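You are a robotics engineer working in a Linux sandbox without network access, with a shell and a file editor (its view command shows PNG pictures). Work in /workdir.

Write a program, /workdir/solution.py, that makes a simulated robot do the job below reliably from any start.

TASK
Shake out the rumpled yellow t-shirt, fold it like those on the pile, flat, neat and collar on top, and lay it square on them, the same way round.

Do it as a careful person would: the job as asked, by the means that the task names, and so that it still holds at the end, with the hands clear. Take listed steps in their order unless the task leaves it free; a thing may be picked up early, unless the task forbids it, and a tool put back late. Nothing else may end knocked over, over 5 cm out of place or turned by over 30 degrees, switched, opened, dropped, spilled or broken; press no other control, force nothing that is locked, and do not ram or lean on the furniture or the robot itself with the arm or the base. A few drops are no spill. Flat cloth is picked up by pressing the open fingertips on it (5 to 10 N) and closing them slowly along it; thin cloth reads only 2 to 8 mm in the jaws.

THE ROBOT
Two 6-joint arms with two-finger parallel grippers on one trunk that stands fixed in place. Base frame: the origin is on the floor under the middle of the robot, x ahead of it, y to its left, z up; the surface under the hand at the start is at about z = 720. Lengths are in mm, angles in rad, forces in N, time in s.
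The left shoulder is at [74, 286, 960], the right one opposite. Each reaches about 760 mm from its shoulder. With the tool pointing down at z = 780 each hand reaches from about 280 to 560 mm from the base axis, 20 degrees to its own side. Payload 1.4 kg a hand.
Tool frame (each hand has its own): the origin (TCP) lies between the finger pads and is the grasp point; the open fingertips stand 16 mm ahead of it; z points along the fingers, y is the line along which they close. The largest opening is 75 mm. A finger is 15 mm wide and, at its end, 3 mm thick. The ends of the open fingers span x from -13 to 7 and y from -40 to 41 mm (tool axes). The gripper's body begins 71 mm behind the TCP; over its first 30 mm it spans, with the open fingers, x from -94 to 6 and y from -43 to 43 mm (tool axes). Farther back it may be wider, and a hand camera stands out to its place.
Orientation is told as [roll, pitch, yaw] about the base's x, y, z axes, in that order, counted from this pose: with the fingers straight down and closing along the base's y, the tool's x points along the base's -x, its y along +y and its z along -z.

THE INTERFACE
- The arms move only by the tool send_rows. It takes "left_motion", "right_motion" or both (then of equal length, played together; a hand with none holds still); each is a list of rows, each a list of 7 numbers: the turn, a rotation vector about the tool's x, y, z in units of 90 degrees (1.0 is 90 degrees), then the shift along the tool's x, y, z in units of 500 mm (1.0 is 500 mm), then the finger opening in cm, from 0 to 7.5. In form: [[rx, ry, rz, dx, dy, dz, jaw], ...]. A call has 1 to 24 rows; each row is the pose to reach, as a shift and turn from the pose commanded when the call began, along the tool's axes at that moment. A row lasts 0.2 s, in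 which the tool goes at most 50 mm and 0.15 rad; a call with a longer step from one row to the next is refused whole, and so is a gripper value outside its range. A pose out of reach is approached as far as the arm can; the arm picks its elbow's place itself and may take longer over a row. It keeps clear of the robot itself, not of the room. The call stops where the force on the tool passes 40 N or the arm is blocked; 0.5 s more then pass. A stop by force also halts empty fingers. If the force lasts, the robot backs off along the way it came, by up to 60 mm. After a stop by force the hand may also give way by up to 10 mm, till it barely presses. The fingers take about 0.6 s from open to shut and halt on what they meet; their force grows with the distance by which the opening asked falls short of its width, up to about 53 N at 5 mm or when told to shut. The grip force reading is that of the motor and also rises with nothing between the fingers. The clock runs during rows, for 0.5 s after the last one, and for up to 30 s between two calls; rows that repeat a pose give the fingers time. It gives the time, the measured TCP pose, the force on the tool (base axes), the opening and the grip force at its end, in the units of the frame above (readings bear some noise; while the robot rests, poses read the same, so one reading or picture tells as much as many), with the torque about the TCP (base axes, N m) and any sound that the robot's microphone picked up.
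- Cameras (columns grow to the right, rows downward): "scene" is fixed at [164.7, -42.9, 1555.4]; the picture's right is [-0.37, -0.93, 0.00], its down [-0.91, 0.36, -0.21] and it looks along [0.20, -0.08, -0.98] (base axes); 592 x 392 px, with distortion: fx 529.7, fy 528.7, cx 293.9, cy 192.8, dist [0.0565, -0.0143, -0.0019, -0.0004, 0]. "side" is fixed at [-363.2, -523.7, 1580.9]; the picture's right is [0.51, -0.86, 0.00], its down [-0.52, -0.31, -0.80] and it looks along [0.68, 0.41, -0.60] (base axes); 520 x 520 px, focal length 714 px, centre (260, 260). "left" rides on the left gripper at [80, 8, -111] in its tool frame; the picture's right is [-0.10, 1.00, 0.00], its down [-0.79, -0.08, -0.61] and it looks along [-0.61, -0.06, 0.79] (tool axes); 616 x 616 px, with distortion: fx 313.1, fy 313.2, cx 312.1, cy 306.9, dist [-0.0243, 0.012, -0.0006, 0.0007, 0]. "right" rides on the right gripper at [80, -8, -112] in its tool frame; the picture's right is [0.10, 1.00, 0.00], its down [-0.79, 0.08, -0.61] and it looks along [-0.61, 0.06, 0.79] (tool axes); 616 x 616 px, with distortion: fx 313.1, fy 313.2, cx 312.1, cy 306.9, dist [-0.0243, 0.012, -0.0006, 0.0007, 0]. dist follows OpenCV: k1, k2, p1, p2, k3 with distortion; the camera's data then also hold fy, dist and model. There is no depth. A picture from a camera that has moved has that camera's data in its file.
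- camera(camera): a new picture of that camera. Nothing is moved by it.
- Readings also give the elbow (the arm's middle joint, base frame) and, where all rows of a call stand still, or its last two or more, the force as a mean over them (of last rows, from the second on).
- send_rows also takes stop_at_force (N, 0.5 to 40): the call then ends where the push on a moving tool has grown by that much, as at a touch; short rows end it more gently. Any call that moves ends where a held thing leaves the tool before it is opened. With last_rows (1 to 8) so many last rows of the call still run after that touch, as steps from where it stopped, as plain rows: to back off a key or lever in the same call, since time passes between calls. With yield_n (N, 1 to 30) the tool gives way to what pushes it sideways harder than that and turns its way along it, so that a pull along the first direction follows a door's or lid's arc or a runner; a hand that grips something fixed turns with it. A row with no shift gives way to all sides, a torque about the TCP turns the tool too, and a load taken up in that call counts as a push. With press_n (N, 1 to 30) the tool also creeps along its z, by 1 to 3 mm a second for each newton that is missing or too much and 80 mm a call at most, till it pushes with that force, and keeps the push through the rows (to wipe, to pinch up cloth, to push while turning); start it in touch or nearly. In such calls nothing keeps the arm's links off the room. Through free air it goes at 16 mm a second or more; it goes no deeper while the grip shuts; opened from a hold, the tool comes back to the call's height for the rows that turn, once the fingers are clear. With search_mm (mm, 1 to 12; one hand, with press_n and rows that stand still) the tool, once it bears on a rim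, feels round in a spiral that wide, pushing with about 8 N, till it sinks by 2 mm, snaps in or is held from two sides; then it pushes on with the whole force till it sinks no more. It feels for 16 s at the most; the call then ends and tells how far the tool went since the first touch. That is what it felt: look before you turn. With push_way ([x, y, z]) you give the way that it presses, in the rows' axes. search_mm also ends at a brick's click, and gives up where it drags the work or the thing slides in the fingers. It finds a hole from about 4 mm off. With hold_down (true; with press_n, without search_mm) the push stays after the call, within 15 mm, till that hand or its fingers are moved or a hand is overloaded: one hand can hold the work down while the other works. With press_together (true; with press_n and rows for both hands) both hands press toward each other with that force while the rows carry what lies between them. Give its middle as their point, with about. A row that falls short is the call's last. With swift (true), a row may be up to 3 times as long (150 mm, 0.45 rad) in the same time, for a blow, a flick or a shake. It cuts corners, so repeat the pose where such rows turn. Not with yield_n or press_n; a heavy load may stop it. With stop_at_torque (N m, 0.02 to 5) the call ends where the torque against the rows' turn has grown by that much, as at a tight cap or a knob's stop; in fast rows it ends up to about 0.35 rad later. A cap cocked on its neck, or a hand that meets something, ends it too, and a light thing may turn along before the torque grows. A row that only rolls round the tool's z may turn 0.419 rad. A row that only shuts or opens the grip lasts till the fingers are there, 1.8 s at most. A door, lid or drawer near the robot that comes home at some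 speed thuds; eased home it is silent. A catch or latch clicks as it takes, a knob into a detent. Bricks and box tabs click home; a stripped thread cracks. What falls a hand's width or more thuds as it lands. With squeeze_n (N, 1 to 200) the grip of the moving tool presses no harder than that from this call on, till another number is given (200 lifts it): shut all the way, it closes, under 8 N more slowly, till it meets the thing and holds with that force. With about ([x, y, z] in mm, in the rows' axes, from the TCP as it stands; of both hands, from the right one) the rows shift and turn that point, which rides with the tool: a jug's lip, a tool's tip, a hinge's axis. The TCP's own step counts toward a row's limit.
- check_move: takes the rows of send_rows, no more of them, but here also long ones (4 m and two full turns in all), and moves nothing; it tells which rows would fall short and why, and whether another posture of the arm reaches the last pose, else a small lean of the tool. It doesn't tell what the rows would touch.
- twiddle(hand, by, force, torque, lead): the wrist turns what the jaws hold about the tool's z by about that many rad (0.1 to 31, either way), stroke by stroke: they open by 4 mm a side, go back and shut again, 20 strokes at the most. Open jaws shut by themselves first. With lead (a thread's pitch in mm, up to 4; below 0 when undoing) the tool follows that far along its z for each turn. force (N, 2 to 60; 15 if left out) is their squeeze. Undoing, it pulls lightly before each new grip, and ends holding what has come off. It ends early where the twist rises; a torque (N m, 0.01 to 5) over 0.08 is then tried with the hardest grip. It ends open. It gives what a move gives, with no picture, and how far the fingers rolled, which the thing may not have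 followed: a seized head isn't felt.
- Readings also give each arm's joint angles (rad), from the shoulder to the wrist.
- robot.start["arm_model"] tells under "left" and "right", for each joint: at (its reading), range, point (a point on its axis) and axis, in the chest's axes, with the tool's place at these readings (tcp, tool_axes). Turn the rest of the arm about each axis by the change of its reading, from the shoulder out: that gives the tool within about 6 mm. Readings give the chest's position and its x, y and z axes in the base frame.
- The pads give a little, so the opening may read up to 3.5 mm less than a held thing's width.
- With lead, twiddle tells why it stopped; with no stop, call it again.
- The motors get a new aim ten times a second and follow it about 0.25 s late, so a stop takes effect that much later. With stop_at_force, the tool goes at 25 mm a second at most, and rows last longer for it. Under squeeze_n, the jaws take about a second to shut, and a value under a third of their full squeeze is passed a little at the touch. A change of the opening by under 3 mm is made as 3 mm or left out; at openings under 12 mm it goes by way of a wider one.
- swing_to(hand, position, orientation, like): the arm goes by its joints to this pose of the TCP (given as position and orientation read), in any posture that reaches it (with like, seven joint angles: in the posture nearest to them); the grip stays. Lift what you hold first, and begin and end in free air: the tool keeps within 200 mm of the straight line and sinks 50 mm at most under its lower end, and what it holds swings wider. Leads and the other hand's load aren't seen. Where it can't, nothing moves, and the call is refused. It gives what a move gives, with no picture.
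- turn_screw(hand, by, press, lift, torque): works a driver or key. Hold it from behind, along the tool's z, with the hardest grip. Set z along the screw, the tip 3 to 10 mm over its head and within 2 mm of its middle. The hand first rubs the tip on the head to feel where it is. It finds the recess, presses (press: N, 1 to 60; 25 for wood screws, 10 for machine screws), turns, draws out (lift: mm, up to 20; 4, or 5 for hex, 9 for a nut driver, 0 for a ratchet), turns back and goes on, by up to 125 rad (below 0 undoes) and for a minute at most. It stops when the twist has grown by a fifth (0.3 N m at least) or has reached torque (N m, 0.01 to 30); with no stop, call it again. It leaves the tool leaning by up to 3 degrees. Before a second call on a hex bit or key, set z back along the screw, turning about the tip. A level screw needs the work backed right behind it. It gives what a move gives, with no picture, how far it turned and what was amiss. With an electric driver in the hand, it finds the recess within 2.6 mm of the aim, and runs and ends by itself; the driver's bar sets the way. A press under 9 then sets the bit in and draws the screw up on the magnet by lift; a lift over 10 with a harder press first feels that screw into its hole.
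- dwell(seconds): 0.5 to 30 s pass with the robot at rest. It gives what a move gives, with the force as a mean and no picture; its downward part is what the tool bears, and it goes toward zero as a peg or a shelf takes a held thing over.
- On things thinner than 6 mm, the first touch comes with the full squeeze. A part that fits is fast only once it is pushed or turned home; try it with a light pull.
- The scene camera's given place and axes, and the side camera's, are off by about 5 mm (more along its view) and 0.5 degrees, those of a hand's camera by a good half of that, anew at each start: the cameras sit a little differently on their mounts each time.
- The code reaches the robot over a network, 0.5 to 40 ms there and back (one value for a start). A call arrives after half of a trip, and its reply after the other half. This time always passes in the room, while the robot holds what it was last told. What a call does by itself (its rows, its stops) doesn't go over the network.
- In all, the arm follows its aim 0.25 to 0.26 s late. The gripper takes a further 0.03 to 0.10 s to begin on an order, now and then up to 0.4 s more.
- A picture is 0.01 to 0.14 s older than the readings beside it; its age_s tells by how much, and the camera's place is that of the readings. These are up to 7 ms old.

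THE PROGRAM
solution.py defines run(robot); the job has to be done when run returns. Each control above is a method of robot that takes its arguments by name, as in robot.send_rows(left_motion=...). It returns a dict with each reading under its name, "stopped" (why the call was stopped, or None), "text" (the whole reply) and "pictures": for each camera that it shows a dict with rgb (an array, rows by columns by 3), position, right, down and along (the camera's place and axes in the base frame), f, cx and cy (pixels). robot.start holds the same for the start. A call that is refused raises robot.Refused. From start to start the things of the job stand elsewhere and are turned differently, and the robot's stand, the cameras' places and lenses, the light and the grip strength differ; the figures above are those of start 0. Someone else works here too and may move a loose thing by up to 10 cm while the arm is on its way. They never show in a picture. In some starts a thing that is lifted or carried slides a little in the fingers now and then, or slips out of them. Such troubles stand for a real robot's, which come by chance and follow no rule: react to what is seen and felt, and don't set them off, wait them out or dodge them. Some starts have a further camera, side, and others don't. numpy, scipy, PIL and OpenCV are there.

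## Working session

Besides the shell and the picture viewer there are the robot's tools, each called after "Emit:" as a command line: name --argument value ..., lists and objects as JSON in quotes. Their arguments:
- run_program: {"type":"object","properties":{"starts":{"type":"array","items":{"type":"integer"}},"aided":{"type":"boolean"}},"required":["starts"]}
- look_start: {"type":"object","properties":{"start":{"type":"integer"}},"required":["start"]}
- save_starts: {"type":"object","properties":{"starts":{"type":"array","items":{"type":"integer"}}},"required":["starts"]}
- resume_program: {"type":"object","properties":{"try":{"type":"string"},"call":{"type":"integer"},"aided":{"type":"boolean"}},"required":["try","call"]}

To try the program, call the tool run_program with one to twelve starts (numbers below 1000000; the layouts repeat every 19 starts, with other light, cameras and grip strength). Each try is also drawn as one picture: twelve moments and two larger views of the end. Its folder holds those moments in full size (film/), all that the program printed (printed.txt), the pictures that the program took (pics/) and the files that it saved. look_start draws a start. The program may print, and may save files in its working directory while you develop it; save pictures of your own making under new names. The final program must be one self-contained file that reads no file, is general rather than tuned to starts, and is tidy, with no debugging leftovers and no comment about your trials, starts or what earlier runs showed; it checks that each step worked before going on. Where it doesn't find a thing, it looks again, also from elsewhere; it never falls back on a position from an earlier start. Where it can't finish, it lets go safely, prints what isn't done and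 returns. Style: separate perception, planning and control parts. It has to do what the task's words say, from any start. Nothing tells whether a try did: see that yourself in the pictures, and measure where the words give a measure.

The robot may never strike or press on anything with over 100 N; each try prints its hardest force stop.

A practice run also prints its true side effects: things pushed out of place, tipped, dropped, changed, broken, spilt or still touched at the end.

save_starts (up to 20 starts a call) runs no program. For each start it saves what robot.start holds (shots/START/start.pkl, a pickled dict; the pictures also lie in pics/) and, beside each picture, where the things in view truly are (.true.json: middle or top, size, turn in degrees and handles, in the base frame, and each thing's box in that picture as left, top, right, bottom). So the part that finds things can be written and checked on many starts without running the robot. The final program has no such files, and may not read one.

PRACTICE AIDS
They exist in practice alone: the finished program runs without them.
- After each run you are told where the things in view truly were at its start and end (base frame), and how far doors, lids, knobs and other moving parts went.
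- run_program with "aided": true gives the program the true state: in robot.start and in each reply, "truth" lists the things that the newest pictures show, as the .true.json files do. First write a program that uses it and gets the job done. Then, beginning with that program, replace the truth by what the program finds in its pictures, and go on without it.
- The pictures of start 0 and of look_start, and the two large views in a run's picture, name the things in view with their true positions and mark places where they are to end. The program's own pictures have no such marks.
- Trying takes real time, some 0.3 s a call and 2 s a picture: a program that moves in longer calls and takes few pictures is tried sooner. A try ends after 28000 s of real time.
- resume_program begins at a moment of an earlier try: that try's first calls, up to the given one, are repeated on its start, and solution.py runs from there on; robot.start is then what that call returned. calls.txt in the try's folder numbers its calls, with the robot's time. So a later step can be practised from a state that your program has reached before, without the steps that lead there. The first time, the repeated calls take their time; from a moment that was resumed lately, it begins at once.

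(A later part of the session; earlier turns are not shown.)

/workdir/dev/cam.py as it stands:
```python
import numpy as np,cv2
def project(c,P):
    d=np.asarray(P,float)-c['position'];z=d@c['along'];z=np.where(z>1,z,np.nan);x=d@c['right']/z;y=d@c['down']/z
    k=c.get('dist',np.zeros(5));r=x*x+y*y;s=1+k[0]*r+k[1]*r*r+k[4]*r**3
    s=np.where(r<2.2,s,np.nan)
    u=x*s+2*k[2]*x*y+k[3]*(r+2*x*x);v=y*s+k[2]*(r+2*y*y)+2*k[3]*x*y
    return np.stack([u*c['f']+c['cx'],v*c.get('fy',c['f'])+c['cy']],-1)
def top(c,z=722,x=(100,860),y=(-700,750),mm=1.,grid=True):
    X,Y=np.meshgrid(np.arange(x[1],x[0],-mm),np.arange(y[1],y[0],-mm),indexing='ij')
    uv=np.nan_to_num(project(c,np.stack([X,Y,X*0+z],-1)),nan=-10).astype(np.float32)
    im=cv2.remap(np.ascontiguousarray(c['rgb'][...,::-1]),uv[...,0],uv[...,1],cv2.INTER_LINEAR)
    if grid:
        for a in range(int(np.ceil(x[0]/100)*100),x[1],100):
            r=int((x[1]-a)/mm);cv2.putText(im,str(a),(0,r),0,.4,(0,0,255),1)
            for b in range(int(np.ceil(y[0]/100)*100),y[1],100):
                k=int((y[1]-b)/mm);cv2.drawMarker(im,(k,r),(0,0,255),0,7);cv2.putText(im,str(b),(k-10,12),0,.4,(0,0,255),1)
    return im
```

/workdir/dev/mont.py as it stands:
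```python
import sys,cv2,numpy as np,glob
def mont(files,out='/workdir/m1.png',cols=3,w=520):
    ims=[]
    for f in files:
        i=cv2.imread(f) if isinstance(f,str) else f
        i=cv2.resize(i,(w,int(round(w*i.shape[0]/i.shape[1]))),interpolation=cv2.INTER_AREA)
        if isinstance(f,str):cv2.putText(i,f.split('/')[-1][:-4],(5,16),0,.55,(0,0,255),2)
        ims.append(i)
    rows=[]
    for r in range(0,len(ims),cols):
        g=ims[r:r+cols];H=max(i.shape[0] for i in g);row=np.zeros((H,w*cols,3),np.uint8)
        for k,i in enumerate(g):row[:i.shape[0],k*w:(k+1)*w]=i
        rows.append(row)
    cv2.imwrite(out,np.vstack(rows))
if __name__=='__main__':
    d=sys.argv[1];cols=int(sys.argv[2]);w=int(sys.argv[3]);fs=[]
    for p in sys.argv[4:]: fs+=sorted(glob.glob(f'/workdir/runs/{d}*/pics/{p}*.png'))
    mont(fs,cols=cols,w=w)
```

Emit:
run_program --starts '[0,1,2,3,4,5,9,17]' --aided true

```text
start 0: the program ran to its end; ended at 38 s after 30 calls; force stops 0; side effects: none; picture: runs/007_start0/film.png
truly, at the start (base frame, mm): yellow t-shirt middle [422.0, -74.0, 722.0], its own corners (two of the hem, then the upper outer ends) [[198.0, 103.0, 722.0], [183.0, -230.0, 722.0], [525.0, -332.0, 723.0], [548.0, 173.0, 723.0]], the middle of its top edge [625.0, -83.0, 722.0], 100% lying open; folded yellow t-shirt middle [371.0, -488.0, 751.0], turned -89.0 degrees; folded yellow t-shirt middle [369.0, -485.0, 730.0], turned -91.0 degrees; checked tea towel middle [364.0, 360.0, 733.0], its own corners [[203.0, 254.0, 721.0], [487.0, 214.0, 721.0], [517.0, 467.0, 721.0], [239.0, 479.0, 721.0]], 48% lying open
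truly, at the end (base frame, mm): yellow t-shirt middle [512.0, -93.0, 726.0], its own corners (two of the hem, then the upper outer ends) [[569.0, -318.0, 728.0], [442.0, -295.0, 722.0], [351.0, 0.0, 721.0], [462.0, 21.0, 728.0]], the middle of its top edge [531.0, 97.0, 722.0], 72% lying open; folded yellow t-shirt middle [371.0, -488.0, 751.0], turned -89.0 degrees; folded yellow t-shirt middle [369.0, -485.0, 730.0], turned -91.0 degrees; checked tea towel middle [364.0, 360.0, 733.0], its own corners [[203.0, 254.0, 721.0], [487.0, 214.0, 721.0], [517.0, 467.0, 721.0], [239.0, 479.0, 721.0]], 48% lying open

start 1: the program ran to its end; ended at 37 s after 30 calls; force stops 0; side effects: none; picture: runs/007_start1/film.png
truly, at the start (base frame, mm): yellow t-shirt middle [421.0, 15.0, 722.0], its own corners (two of the hem, then the upper outer ends) [[183.0, 172.0, 722.0], [197.0, -161.0, 722.0], [546.0, -232.0, 722.0], [525.0, 272.0, 723.0]], the middle of its top edge [624.0, 23.0, 722.0], 100% lying open; folded yellow t-shirt middle [371.0, -388.0, 751.0], turned -89.0 degrees; checked tea towel middle [364.0, 460.0, 733.0], its own corners [[203.0, 354.0, 721.0], [487.0, 313.0, 721.0], [517.0, 566.0, 721.0], [240.0, 579.0, 721.0]], 48% lying open; folded yellow t-shirt middle [369.0, -385.0, 730.0], turned -91.0 degrees
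truly, at the end (base frame, mm): yellow t-shirt middle [533.0, 16.0, 729.0], its own corners (two of the hem, then the upper outer ends) [[417.0, 231.0, 722.0], [540.0, 211.0, 732.0], [482.0, -104.0, 731.0], [405.0, -58.0, 721.0]], the middle of its top edge [551.0, -173.0, 722.0], 61% lying open; checked tea towel middle [364.0, 460.0, 733.0], its own corners [[203.0, 354.0, 721.0], [487.0, 313.0, 721.0], [517.0, 566.0, 721.0], [240.0, 579.0, 721.0]], 48% lying open; folded yellow t-shirt middle [371.0, -388.0, 751.0], turned -89.0 degrees; folded yellow t-shirt middle [369.0, -385.0, 730.0], turned -91.0 degrees

start 2: the program ran to its end; ended at 36 s after 30 calls; force stops 0; side effects: none; picture: runs/007_start2/film.png
truly, at the start (base frame, mm): yellow t-shirt middle [428.0, -19.0, 722.0], its own corners (two of the hem, then the upper outer ends) [[202.0, 154.0, 722.0], [192.0, -179.0, 722.0], [535.0, -275.0, 722.0], [550.0, 229.0, 723.0]], the middle of its top edge [631.0, -25.0, 722.0], 100% lying open; folded yellow t-shirt middle [371.0, -438.0, 751.0], turned -89.0 degrees; folded yellow t-shirt middle [369.0, -435.0, 730.0], turned -91.0 degrees; checked tea towel middle [364.0, 410.0, 733.0], its own corners [[203.0, 304.0, 721.0], [487.0, 263.0, 721.0], [517.0, 516.0, 721.0], [240.0, 529.0, 721.0]], 48% lying open
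truly, at the end (base frame, mm): yellow t-shirt middle [505.0, -57.0, 725.0], its own corners (two of the hem, then the upper outer ends) [[550.0, -279.0, 729.0], [444.0, -273.0, 722.0], [282.0, 35.0, 726.0], [478.0, 82.0, 727.0]], the middle of its top edge [526.0, 138.0, 722.0], 72% lying open; folded yellow t-shirt middle [371.0, -438.0, 751.0], turned -89.0 degrees; folded yellow t-shirt middle [369.0, -435.0, 730.0], turned -91.0 degrees; checked tea towel middle [364.0, 410.0, 733.0], its own corners [[203.0, 304.0, 721.0], [487.0, 263.0, 721.0], [517.0, 516.0, 721.0], [240.0, 529.0, 721.0]], 48% lying open

start 3: the program ran to its end; ended at 39 s after 30 calls; force stops 0; side effects: none; picture: runs/007_start3/film.png
truly, at the start (base frame, mm): yellow t-shirt middle [434.0, 25.0, 722.0], its own corners (two of the hem, then the upper outer ends) [[200.0, 187.0, 722.0], [206.0, -146.0, 722.0], [554.0, -225.0, 723.0], [544.0, 279.0, 723.0]], the middle of its top edge [637.0, 29.0, 722.0], 100% lying open; folded yellow t-shirt middle [371.0, -388.0, 751.0], turned -89.0 degrees; folded yellow t-shirt middle [369.0, -385.0, 730.0], turned -91.0 degrees; checked tea towel middle [364.0, 460.0, 733.0], its own corners [[203.0, 354.0, 721.0], [487.0, 313.0, 721.0], [517.0, 566.0, 721.0], [240.0, 579.0, 721.0]], 48% lying open
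truly, at the end (base frame, mm): yellow t-shirt middle [519.0, 18.0, 727.0], its own corners (two of the hem, then the upper outer ends) [[431.0, 251.0, 722.0], [577.0, 233.0, 727.0], [478.0, -110.0, 730.0], [349.0, -64.0, 721.0]], the middle of its top edge [530.0, -172.0, 722.0], 68% lying open; checked tea towel middle [364.0, 460.0, 733.0], its own corners [[203.0, 354.0, 721.0], [487.0, 313.0, 721.0], [517.0, 566.0, 721.0], [240.0, 579.0, 721.0]], 48% lying open; folded yellow t-shirt middle [371.0, -388.0, 751.0], turned -89.0 degrees; folded yellow t-shirt middle [369.0, -385.0, 730.0], turned -91.0 degrees

start 4: the program ran to its end; ended at 43 s after 30 calls; force stops 0; side effects: none; picture: runs/007_start4/film.png
truly, at the start (base frame, mm): yellow t-shirt middle [456.0, -31.0, 722.0], its own corners (two of the hem, then the upper outer ends) [[216.0, 123.0, 722.0], [234.0, -209.0, 722.0], [584.0, -277.0, 723.0], [557.0, 227.0, 723.0]], the middle of its top edge [659.0, -20.0, 722.0], 100% lying open; folded yellow t-shirt middle [421.0, -438.0, 751.0], turned -89.0 degrees; folded yellow t-shirt middle [419.0, -435.0, 730.0], turned -91.0 degrees; checked tea towel middle [414.0, 410.0, 733.0], its own corners [[253.0, 304.0, 721.0], [537.0, 263.0, 721.0], [567.0, 516.0, 721.0], [290.0, 529.0, 721.0]], 48% lying open
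truly, at the end (base frame, mm): yellow t-shirt middle [511.0, -48.0, 727.0], its own corners (two of the hem, then the upper outer ends) [[577.0, -268.0, 729.0], [414.0, -279.0, 722.0], [304.0, 36.0, 721.0], [479.0, 83.0, 727.0]], the middle of its top edge [529.0, 145.0, 722.0], 71% lying open; folded yellow t-shirt middle [421.0, -438.0, 751.0], turned -89.0 degrees; checked tea towel middle [414.0, 410.0, 733.0], its own corners [[253.0, 304.0, 721.0], [537.0, 263.0, 721.0], [567.0, 516.0, 721.0], [290.0, 529.0, 721.0]], 48% lying open; folded yellow t-shirt middle [419.0, -435.0, 730.0], turned -91.0 degrees

start 5: the program ran to its end; ended at 41 s after 30 calls; force stops 0; side effects: none; picture: runs/007_start5/film.png
truly, at the start (base frame, mm): yellow t-shirt middle [435.0, -31.0, 722.0], its own corners (two of the hem, then the upper outer ends) [[215.0, 151.0, 722.0], [193.0, -182.0, 722.0], [533.0, -290.0, 723.0], [566.0, 214.0, 723.0]], the middle of its top edge [638.0, -44.0, 722.0], 100% lying open; folded yellow t-shirt middle [371.0, -438.0, 751.0], turned -89.0 degrees; folded yellow t-shirt middle [369.0, -435.0, 730.0], turned -91.0 degrees; checked tea towel middle [364.0, 410.0, 733.0], its own corners [[203.0, 304.0, 721.0], [487.0, 263.0, 721.0], [517.0, 516.0, 721.0], [240.0, 529.0, 721.0]], 48% lying open
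truly, at the end (base frame, mm): yellow t-shirt middle [424.0, -189.0, 736.0], its own corners (two of the hem, then the upper outer ends) [[577.0, -271.0, 724.0], [407.0, -261.0, 721.0], [368.0, -171.0, 721.0], [314.0, -216.0, 749.0]], the middle of its top edge [287.0, -178.0, 725.0], 35% lying open; folded yellow t-shirt middle [371.0, -438.0, 751.0], turned -89.0 degrees; checked tea towel middle [364.0, 410.0, 733.0], its own corners [[203.0, 304.0, 721.0], [487.0, 263.0, 721.0], [517.0, 516.0, 721.0], [240.0, 529.0, 721.0]], 48% lying open; folded yellow t-shirt middle [369.0, -435.0, 730.0], turned -91.0 degrees

start 9: the program ran to its end; ended at 40 s after 30 calls; force stops 0; side effects: none; picture: runs/007_start9/film.png
truly, at the start (base frame, mm): yellow t-shirt middle [437.0, -45.0, 722.0], its own corners (two of the hem, then the upper outer ends) [[205.0, 121.0, 722.0], [206.0, -212.0, 722.0], [553.0, -297.0, 723.0], [551.0, 208.0, 723.0]], the middle of its top edge [640.0, -45.0, 722.0], 100% lying open; folded yellow t-shirt middle [371.0, -438.0, 751.0], turned -89.0 degrees; folded yellow t-shirt middle [369.0, -435.0, 730.0], turned -91.0 degrees; checked tea towel middle [364.0, 410.0, 733.0], its own corners [[203.0, 304.0, 721.0], [487.0, 263.0, 721.0], [517.0, 516.0, 721.0], [240.0, 529.0, 721.0]], 48% lying open
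truly, at the end (base frame, mm): yellow t-shirt middle [526.0, -43.0, 726.0], its own corners (two of the hem, then the upper outer ends) [[579.0, -270.0, 727.0], [404.0, -271.0, 722.0], [323.0, 71.0, 721.0], [489.0, 76.0, 725.0]], the middle of its top edge [551.0, 139.0, 730.0], 73% lying open; folded yellow t-shirt middle [371.0, -438.0, 751.0], turned -89.0 degrees; folded yellow t-shirt middle [369.0, -435.0, 730.0], turned -91.0 degrees; checked tea towel middle [364.0, 410.0, 733.0], its own corners [[203.0, 304.0, 721.0], [487.0, 263.0, 721.0], [517.0, 516.0, 721.0], [240.0, 529.0, 721.0]], 48% lying open

start 17: the program ran to its end; ended at 51 s after 30 calls; force stops 0; side effects: none; picture: runs/007_start17/film.png
truly, at the start (base frame, mm): yellow t-shirt middle [460.0, 110.0, 722.0], its own corners (two of the hem, then the upper outer ends) [[221.0, 266.0, 722.0], [236.0, -67.0, 722.0], [586.0, -137.0, 723.0], [563.0, 367.0, 723.0]], the middle of its top edge [663.0, 119.0, 722.0], 100% lying open; folded yellow t-shirt middle [371.0, -288.0, 751.0], turned -89.0 degrees; folded yellow t-shirt middle [369.0, -285.0, 730.0], turned -91.0 degrees; checked tea towel middle [364.0, 560.0, 733.0], its own corners [[203.0, 454.0, 721.0], [487.0, 413.0, 721.0], [517.0, 666.0, 721.0], [240.0, 679.0, 721.0]], 48% lying open
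truly, at the end (base frame, mm): yellow t-shirt middle [506.0, 121.0, 726.0], its own corners (two of the hem, then the upper outer ends) [[405.0, 360.0, 722.0], [548.0, 339.0, 727.0], [463.0, -13.0, 729.0], [339.0, 31.0, 721.0]], the middle of its top edge [534.0, -72.0, 722.0], 71% lying open; checked tea towel middle [364.0, 560.0, 733.0], its own corners [[203.0, 454.0, 721.0], [487.0, 413.0, 721.0], [517.0, 666.0, 721.0], [240.0, 679.0, 721.0]], 48% lying open; folded yellow t-shirt middle [371.0, -288.0, 751.0], turned -89.0 degrees; folded yellow t-shirt middle [369.0, -285.0, 730.0], turned -91.0 degrees
```

```bash
cd /workdir; for s in 0 1 2 3 4 5 9 17; do echo == $s; grep -hE 'press|shut|high \||   !' runs/007_start$s/log.txt | cut -c1-170; grep -h "TRUTH.* A " runs/007_start$s/log.txt | sed 's/.*real/real/'; done; cd dev;  python3 -c "
from mont import mont
import glob
fs=[]
for s in (0,1,2,3,4,5,9,17):
    fs+=sorted(glob.glob(f'../runs/007_start{s}/pics/*scene.png'))[-1:]
mont(fs,'../m1.png',4,460)"
```

```text
== 0
[4] t=7.4 press |r [256 27 725] d[ 1 1 -1] dr0.4 F[-0 -0 4] w44.9 0.1
[6] t=9.7 shut |r [255 27 724] d[ 1 2 -2] dr0.6 F[-1 -2 5] w3.4 52.8
[13] t=17.9 press |l [600  9 729] d[ 6 -2 3] dr1.5 F[-1 2 3] w44.9 0.0
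[15] t=19.1 shut |l [600  8 728] d[ 5 -2 2] dr1.5 F[-0 0 2] w1.3 52.9
[18] t=23.9 high |l [ 400  78 1116] d[0 1 6] dr0.5 F[ 1 -1 1] w1.3 52.8 |r [ 398 -254 1106] d[-1 1 -4] dr1.4 F[1 1 1] w3.1 53.2
real 436
== 1
[4] t=7.0 press |l [267 -86 725] d[ 3 -2 -1] dr0.6 F[0 1 3] w69.9 0.1
[6] t=9.6 shut |l [266 -88 725] d[ 2 -4 -1] dr0.7 F[1 1 3] w4.4 55.4
[13] t=17.5 press |r [597 -69 728] d[3 2 2] dr1.0 F[ 1 -0 2] w69.9 0.0
[15] t=19.1 shut |r [598 -67 723] d[ 5 3 -3] dr1.5 F[0 0 2] w2.8 54.7
[18] t=23.8 high |l [ 401 161 1108] d[ 1 -4 -2] dr1.1 F[ 0 0 -1] w4.1 55.2 |r [ 399 -158 1114] d[-1 -1 4] dr0.8 F[2 0 1] w2.8 55.0
real 414
== 2
[4] t=7.3 press |r [251 78 727] d[1 0 1] dr0.4 F[-1 -2 4] w45.0 0.1
[6] t=9.4 shut |r [251 81 727] d[1 3 1] dr0.7 F[ 1 -0 4] w3.1 50.2
[13] t=17.4 press |l [604 67 729] d[ 5 -1 3] dr1.0 F[-2 1 3] w45.0 0.0
[15] t=18.5 shut |l [606 66 727] d[ 6 -2 1] dr1.4 F[-1 1 4] w1.9 50.2
[18] t=23.2 high |l [ 401 128 1113] d[1 1 3] dr0.7 F[ 1 -1 2] w1.9 50.0 |r [ 398 -213 1106] d[-2 2 -4] dr1.1 F[-1 -1 -3] w3.1 50.2
real 407
== 3
[4] t=7.1 press |l [256 -71 727] d[ 1 -1 1] dr0.4 F[-2 3 4] w70.0 0.1
[6] t=9.4 shut |l [257 -75 727] d[ 2 -4 1] dr0.9 F[ 1 -2 5] w3.6 52.0
[13] t=17.7 press |r [606 -66 731] d[ 1 -2 5] dr0.5 F[-1 -1 5] w70.0 0.1
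[15] t=20.3 shut |r [609 -63 728] d[4 0 2] dr1.2 F[-2 -1 2] w2.2 52.3
[18] t=25.1 high |l [ 399 183 1108] d[-1 -2 -2] dr1.3 F[-2 1 -3] w3.6 51.9 |r [ 398 -159 1115] d[-2 -2 5] dr0.9 F[2 1 1] w2.2 51.7
real 438
== 4
[4] t=7.2 press |r [258 52 725] d[ 2 1 -1] dr0.5 F[-0 -2 4] w55.0 0.3
[6] t=12.8 shut |r [257 52 724] d[ 1 2 -2] dr0.2 F[ 0 -1 9] w6.3 5.8
[13] t=21.3 press |l [622 70 733] d[2 0 7] dr0.6 F[-3 1 4] w55.0 0.2
[15] t=24.7 shut |l [634 66 731] d[13 -4 5] dr3.1 F[-2 1 5] w2.2 54.0
[18] t=29.4 high |l [ 400 127 1107] d[-0 -0 -3] dr0.8 F[ 2 -2 1] w2.1 54.0 |r [ 399 -226 1111] d[-1 3 1] dr1.0 F[2 1 1] w4.2 53.7
real 465
== 5
[4] t=7.0 press |r [261 74 726] d[ 1 1 -0] dr0.7 F[-1 -1 6] w35.0 0.0
[6] t=9.2 shut |r [261 78 725] d[ 1 5 -1] dr1.0 F[ 1 -1 8] w3.0 50.9
[13] t=17.2 press |l [616 49 732] d[ 7 -1 5] dr1.8 F[-3 1 4] w35.0 0.1
[15] t=22.8 shut |l [634 40 728] d[ 23 -10  1] dr5.8 F[-6 2 10] w0.0 0.1
[18] t=27.7 high |l [ 400 129 1092] d[ 0  2 -18] dr0.5 F[ 1 -0 1] w0.0 0.1 |r [ 397 -214 1109] d[-3 1 -1] dr0.9 F[1 1 2] w3.0 51.0
real 455
== 9
[4] t=7.4 press |r [257 46 727] d[ 2 -0 1] dr0.4 F[-1 -1 6] w55.1 0.1
[6] t=12.9 shut |r [257 50 727] d[2 3 1] dr1.0 F[ 1 -0 6] w5.8 10.1
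[13] t=20.8 press |l [614 42 730] d[ 8 -4 4] dr2.0 F[-6 2 5] w55.1 0.0
[15] t=22.0 shut |l [616 43 727] d[10 -4 0] dr2.6 F[-0 1 4] w3.1 51.8
[18] t=26.7 high |l [ 400 129 1114] d[-0 2 4] dr0.7 F[ 2 -2 1] w2.9 52.0 |r [ 401 -214 1107] d[ 1 1 -3] dr1.0 F[-2 -0 -2] w5.4 8.5
real 441
== 17
[4] t=7.2 press |l [269  9 724] d[ 2 0 -2] dr0.4 F[-0 2 4] w54.9 0.0
[6] t=15.6 shut |l [270  6 722] d[ 2 -3 -1] dr1.0 F[ 0 -1 5] w4.2 20.8
[13] t=23.8 press |r [641 28 734] d[8 3 7] dr2.2 F[-1 -0 3] w55.1 0.0
[15] t=32.4 shut |r [640 30 726] d[8 4 3] dr2.0 F[0 0 2] w3.4 11.2
[18] t=37.3 high |l [ 399 299 1107] d[-1 -1 -3] dr0.8 F[ 2 -0 0] w3.9 19.9 |r [ 403 -60 1115] d[ 3 -2 5] dr0.5 F[-2 0 -2] w3.1 10.5
real 489
```

View /workdir/m1.png

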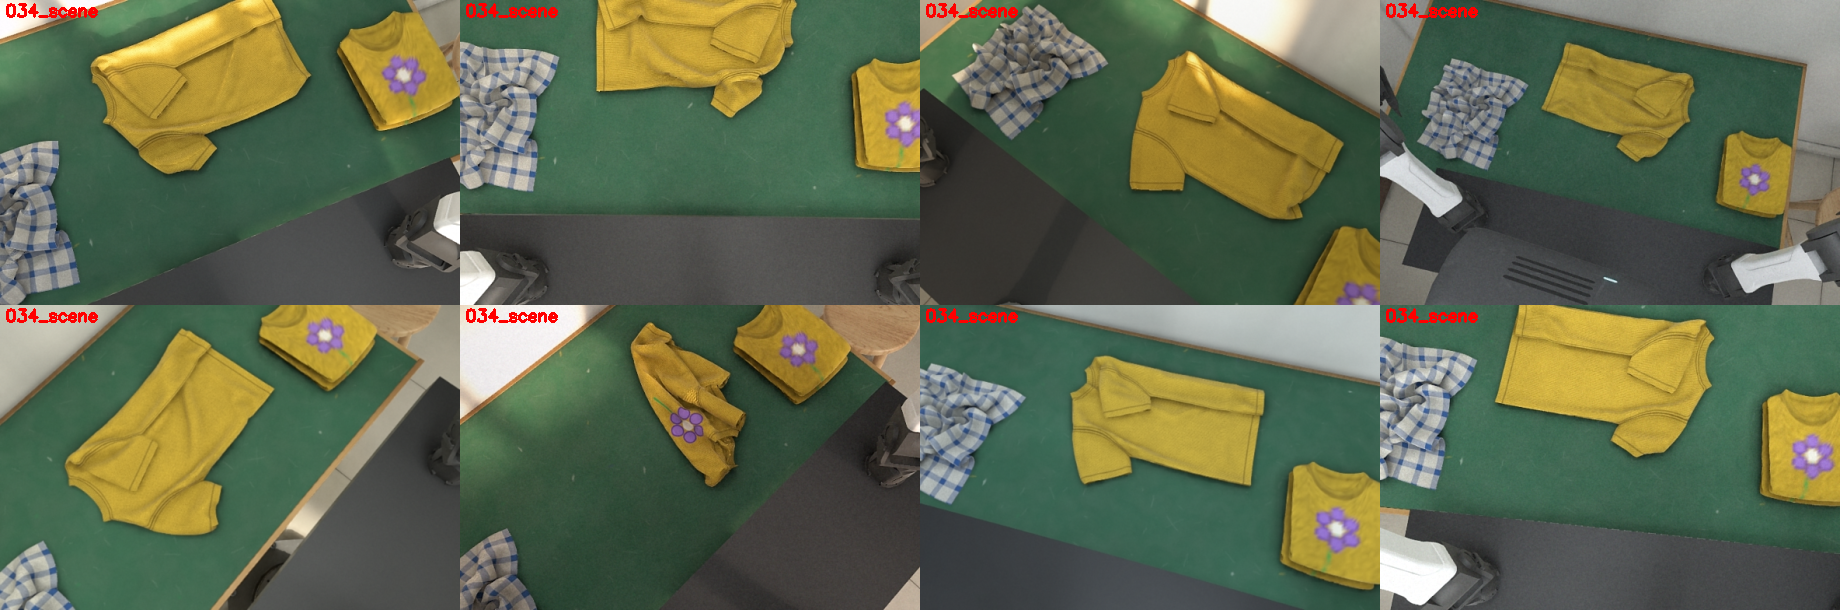

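```bash
cd /workdir/dev; grep -hE "TRUTH.*(near|high)" ../runs/007_start{0,1,2,3,4,9,17}/log.txt | sed "s/.*own_corners'://; s/'lies.*'neck'//" ;  python3 -c "
from mont import mont
import glob
fs=[]
for s in (0,2,9,17):
    fs+=sorted(glob.glob(f'../runs/007_start{s}/pics/*side.png'))[2:5]
mont(fs,'../m1.png',6,300)
fs=[]
for s in (0,1,2,3,4,9,17,5):
    fs+=[f for f in sorted(glob.glob(f'../runs/007_start{s}/pics/*.png'))[4:] if 'left' in f or 'right' in f][1:4:2]
import cv2
mont([cv2.imread(f)[80:400,140:480] for f in fs],'../m2.png',8,230)"
```

```text
 [[386, -306, 1052], [402, -315, 875], [419, 25, 783], [334, 3, 982]], : [403, 95, 1029]} real 316
 [[250, -305, 1044], [241, -278, 864], [324, 16, 780], [202, 8, 968]], : [272, 86, 1012]} real 365
 [[416, 212, 876], [378, 197, 1030], [357, -109, 986], [431, -60, 842]], : [389, -168, 1052]} real 308
 [[260, 202, 867], [241, 196, 1019], [231, -103, 977], [295, -56, 834]], : [256, -164, 1041]} real 346
 [[404, -263, 1025], [420, -262, 868], [408, 47, 762], [351, 86, 978]], : [405, 139, 1012]} real 292
 [[269, -265, 1014], [250, -251, 858], [302, 39, 757], [232, 79, 967]], : [273, 135, 1005]} real 337
 [[406, 225, 873], [393, 222, 1054], [360, -109, 977], [420, -85, 786]], : [393, -170, 1022]} real 332
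 [[235, 206, 867], [262, 220, 1044], [229, -104, 970], [300, -77, 781]], : [261, -167, 1014]} real 374
 [[384, -258, 1067], [381, -267, 887], [418, 39, 763], [352, 80, 974]], : [400, 141, 1002]} real 357
 [[247, -256, 1056], [214, -233, 880], [321, 38, 762], [222, 78, 969]], : [275, 143, 995]} real 401
 [[403, -256, 1060], [387, -252, 879], [419, 72, 787], [363, 84, 985]], : [399, 153, 1038]} real 340
 [[267, -253, 1049], [255, -242, 873], [309, 66, 783], [240, 81, 976]], : [265, 152, 1030]} real 379
 [[431, 347, 866], [386, 333, 1029], [355, -16, 970], [411, 4, 776]], : [396, -76, 1025]} real 421
 [[275, 351, 856], [255, 339, 1020], [230, -10, 959], [323, 11, 773]], : [267, -72, 1015]} real 445
```

View /workdir/m1.png

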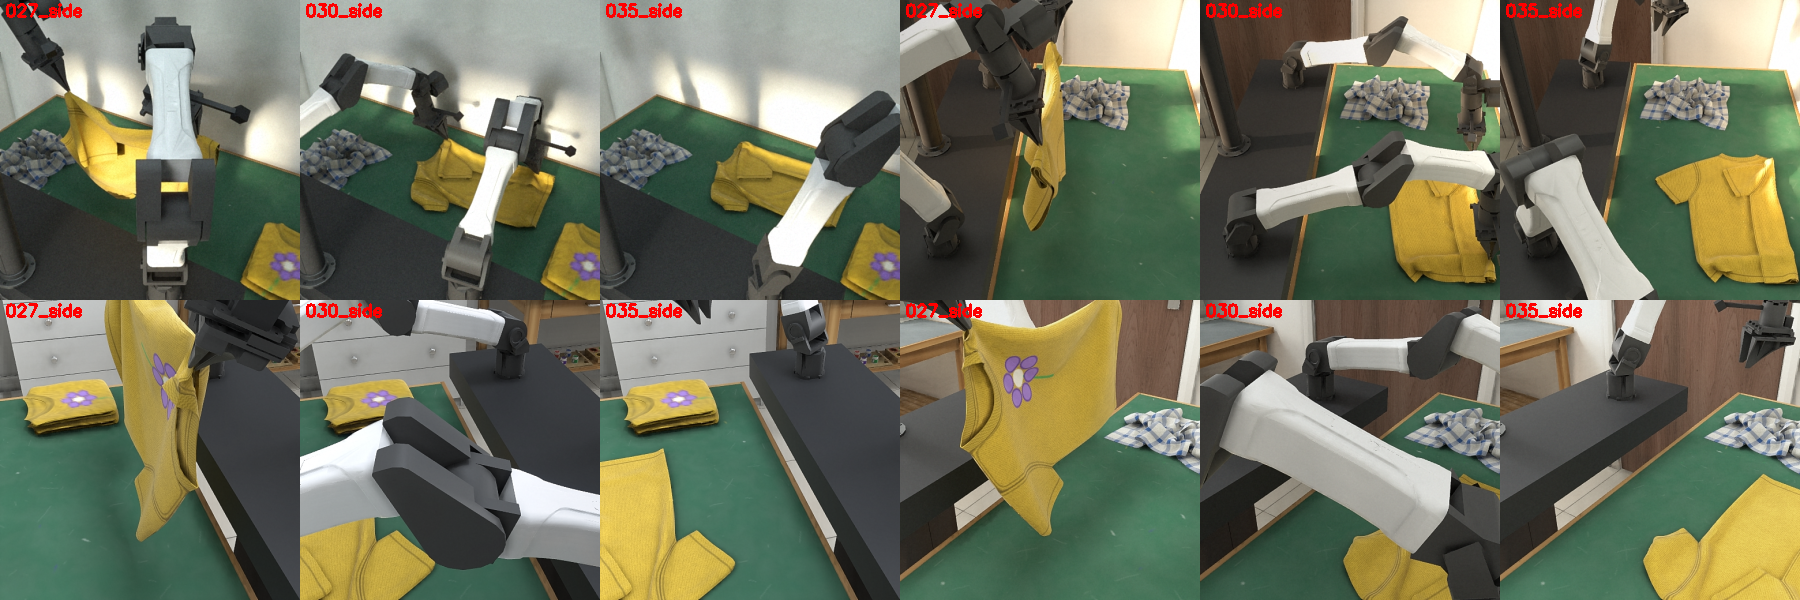

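View /workdir/m2.png

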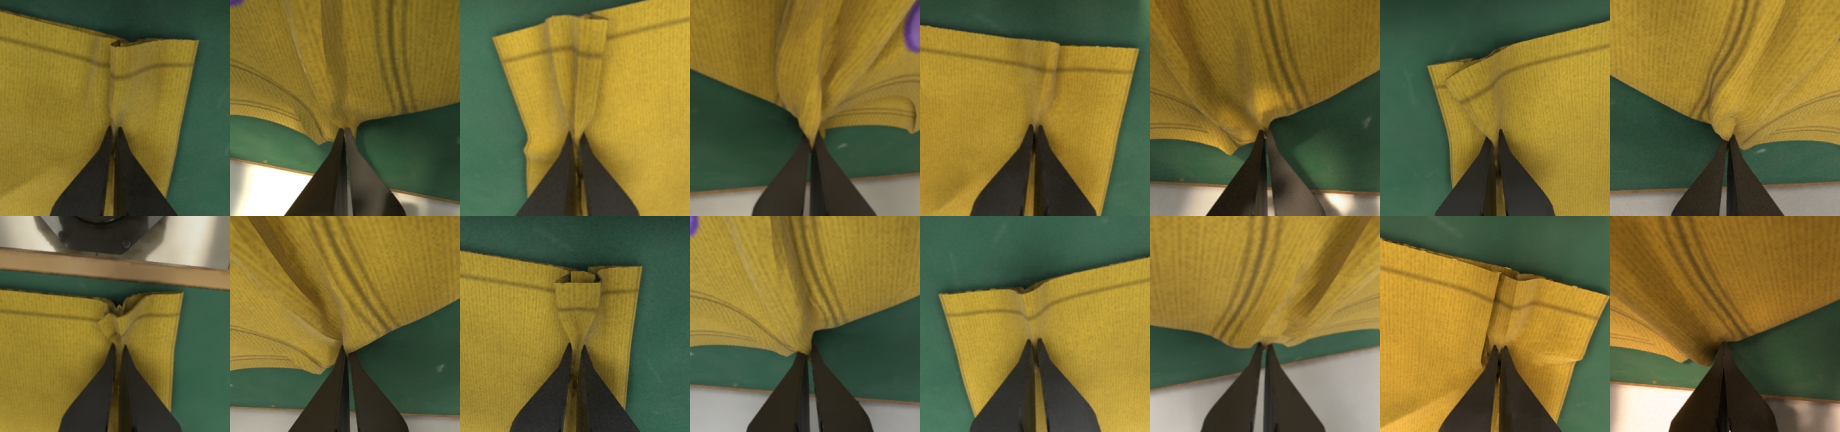

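```bash
cd /workdir/dev; cat >> cam.py <<'EOF'
import json,glob
def load(f):
    c=json.load(open(f[:-4]+'.json'));c={k:np.array(v) if isinstance(v,list) else v for k,v in c.items()};c['rgb']=cv2.imread(f)[...,::-1].copy();return c
def pics(run,kind='scene'): return sorted(glob.glob(f'/workdir/runs/{run}/pics/*{kind}.png'))
EOF
python3 -c "
from cam import *
cv2.imwrite('../m1.png',top(load(pics('007_start9')[-1]),x=(200,720),y=(-560,250),mm=.8))"; tail -3 ../runs/007_start9/calls.txt
```

```text
28 39.9 s send_rows
29 39.9 s camera
30 39.9 s camera
```

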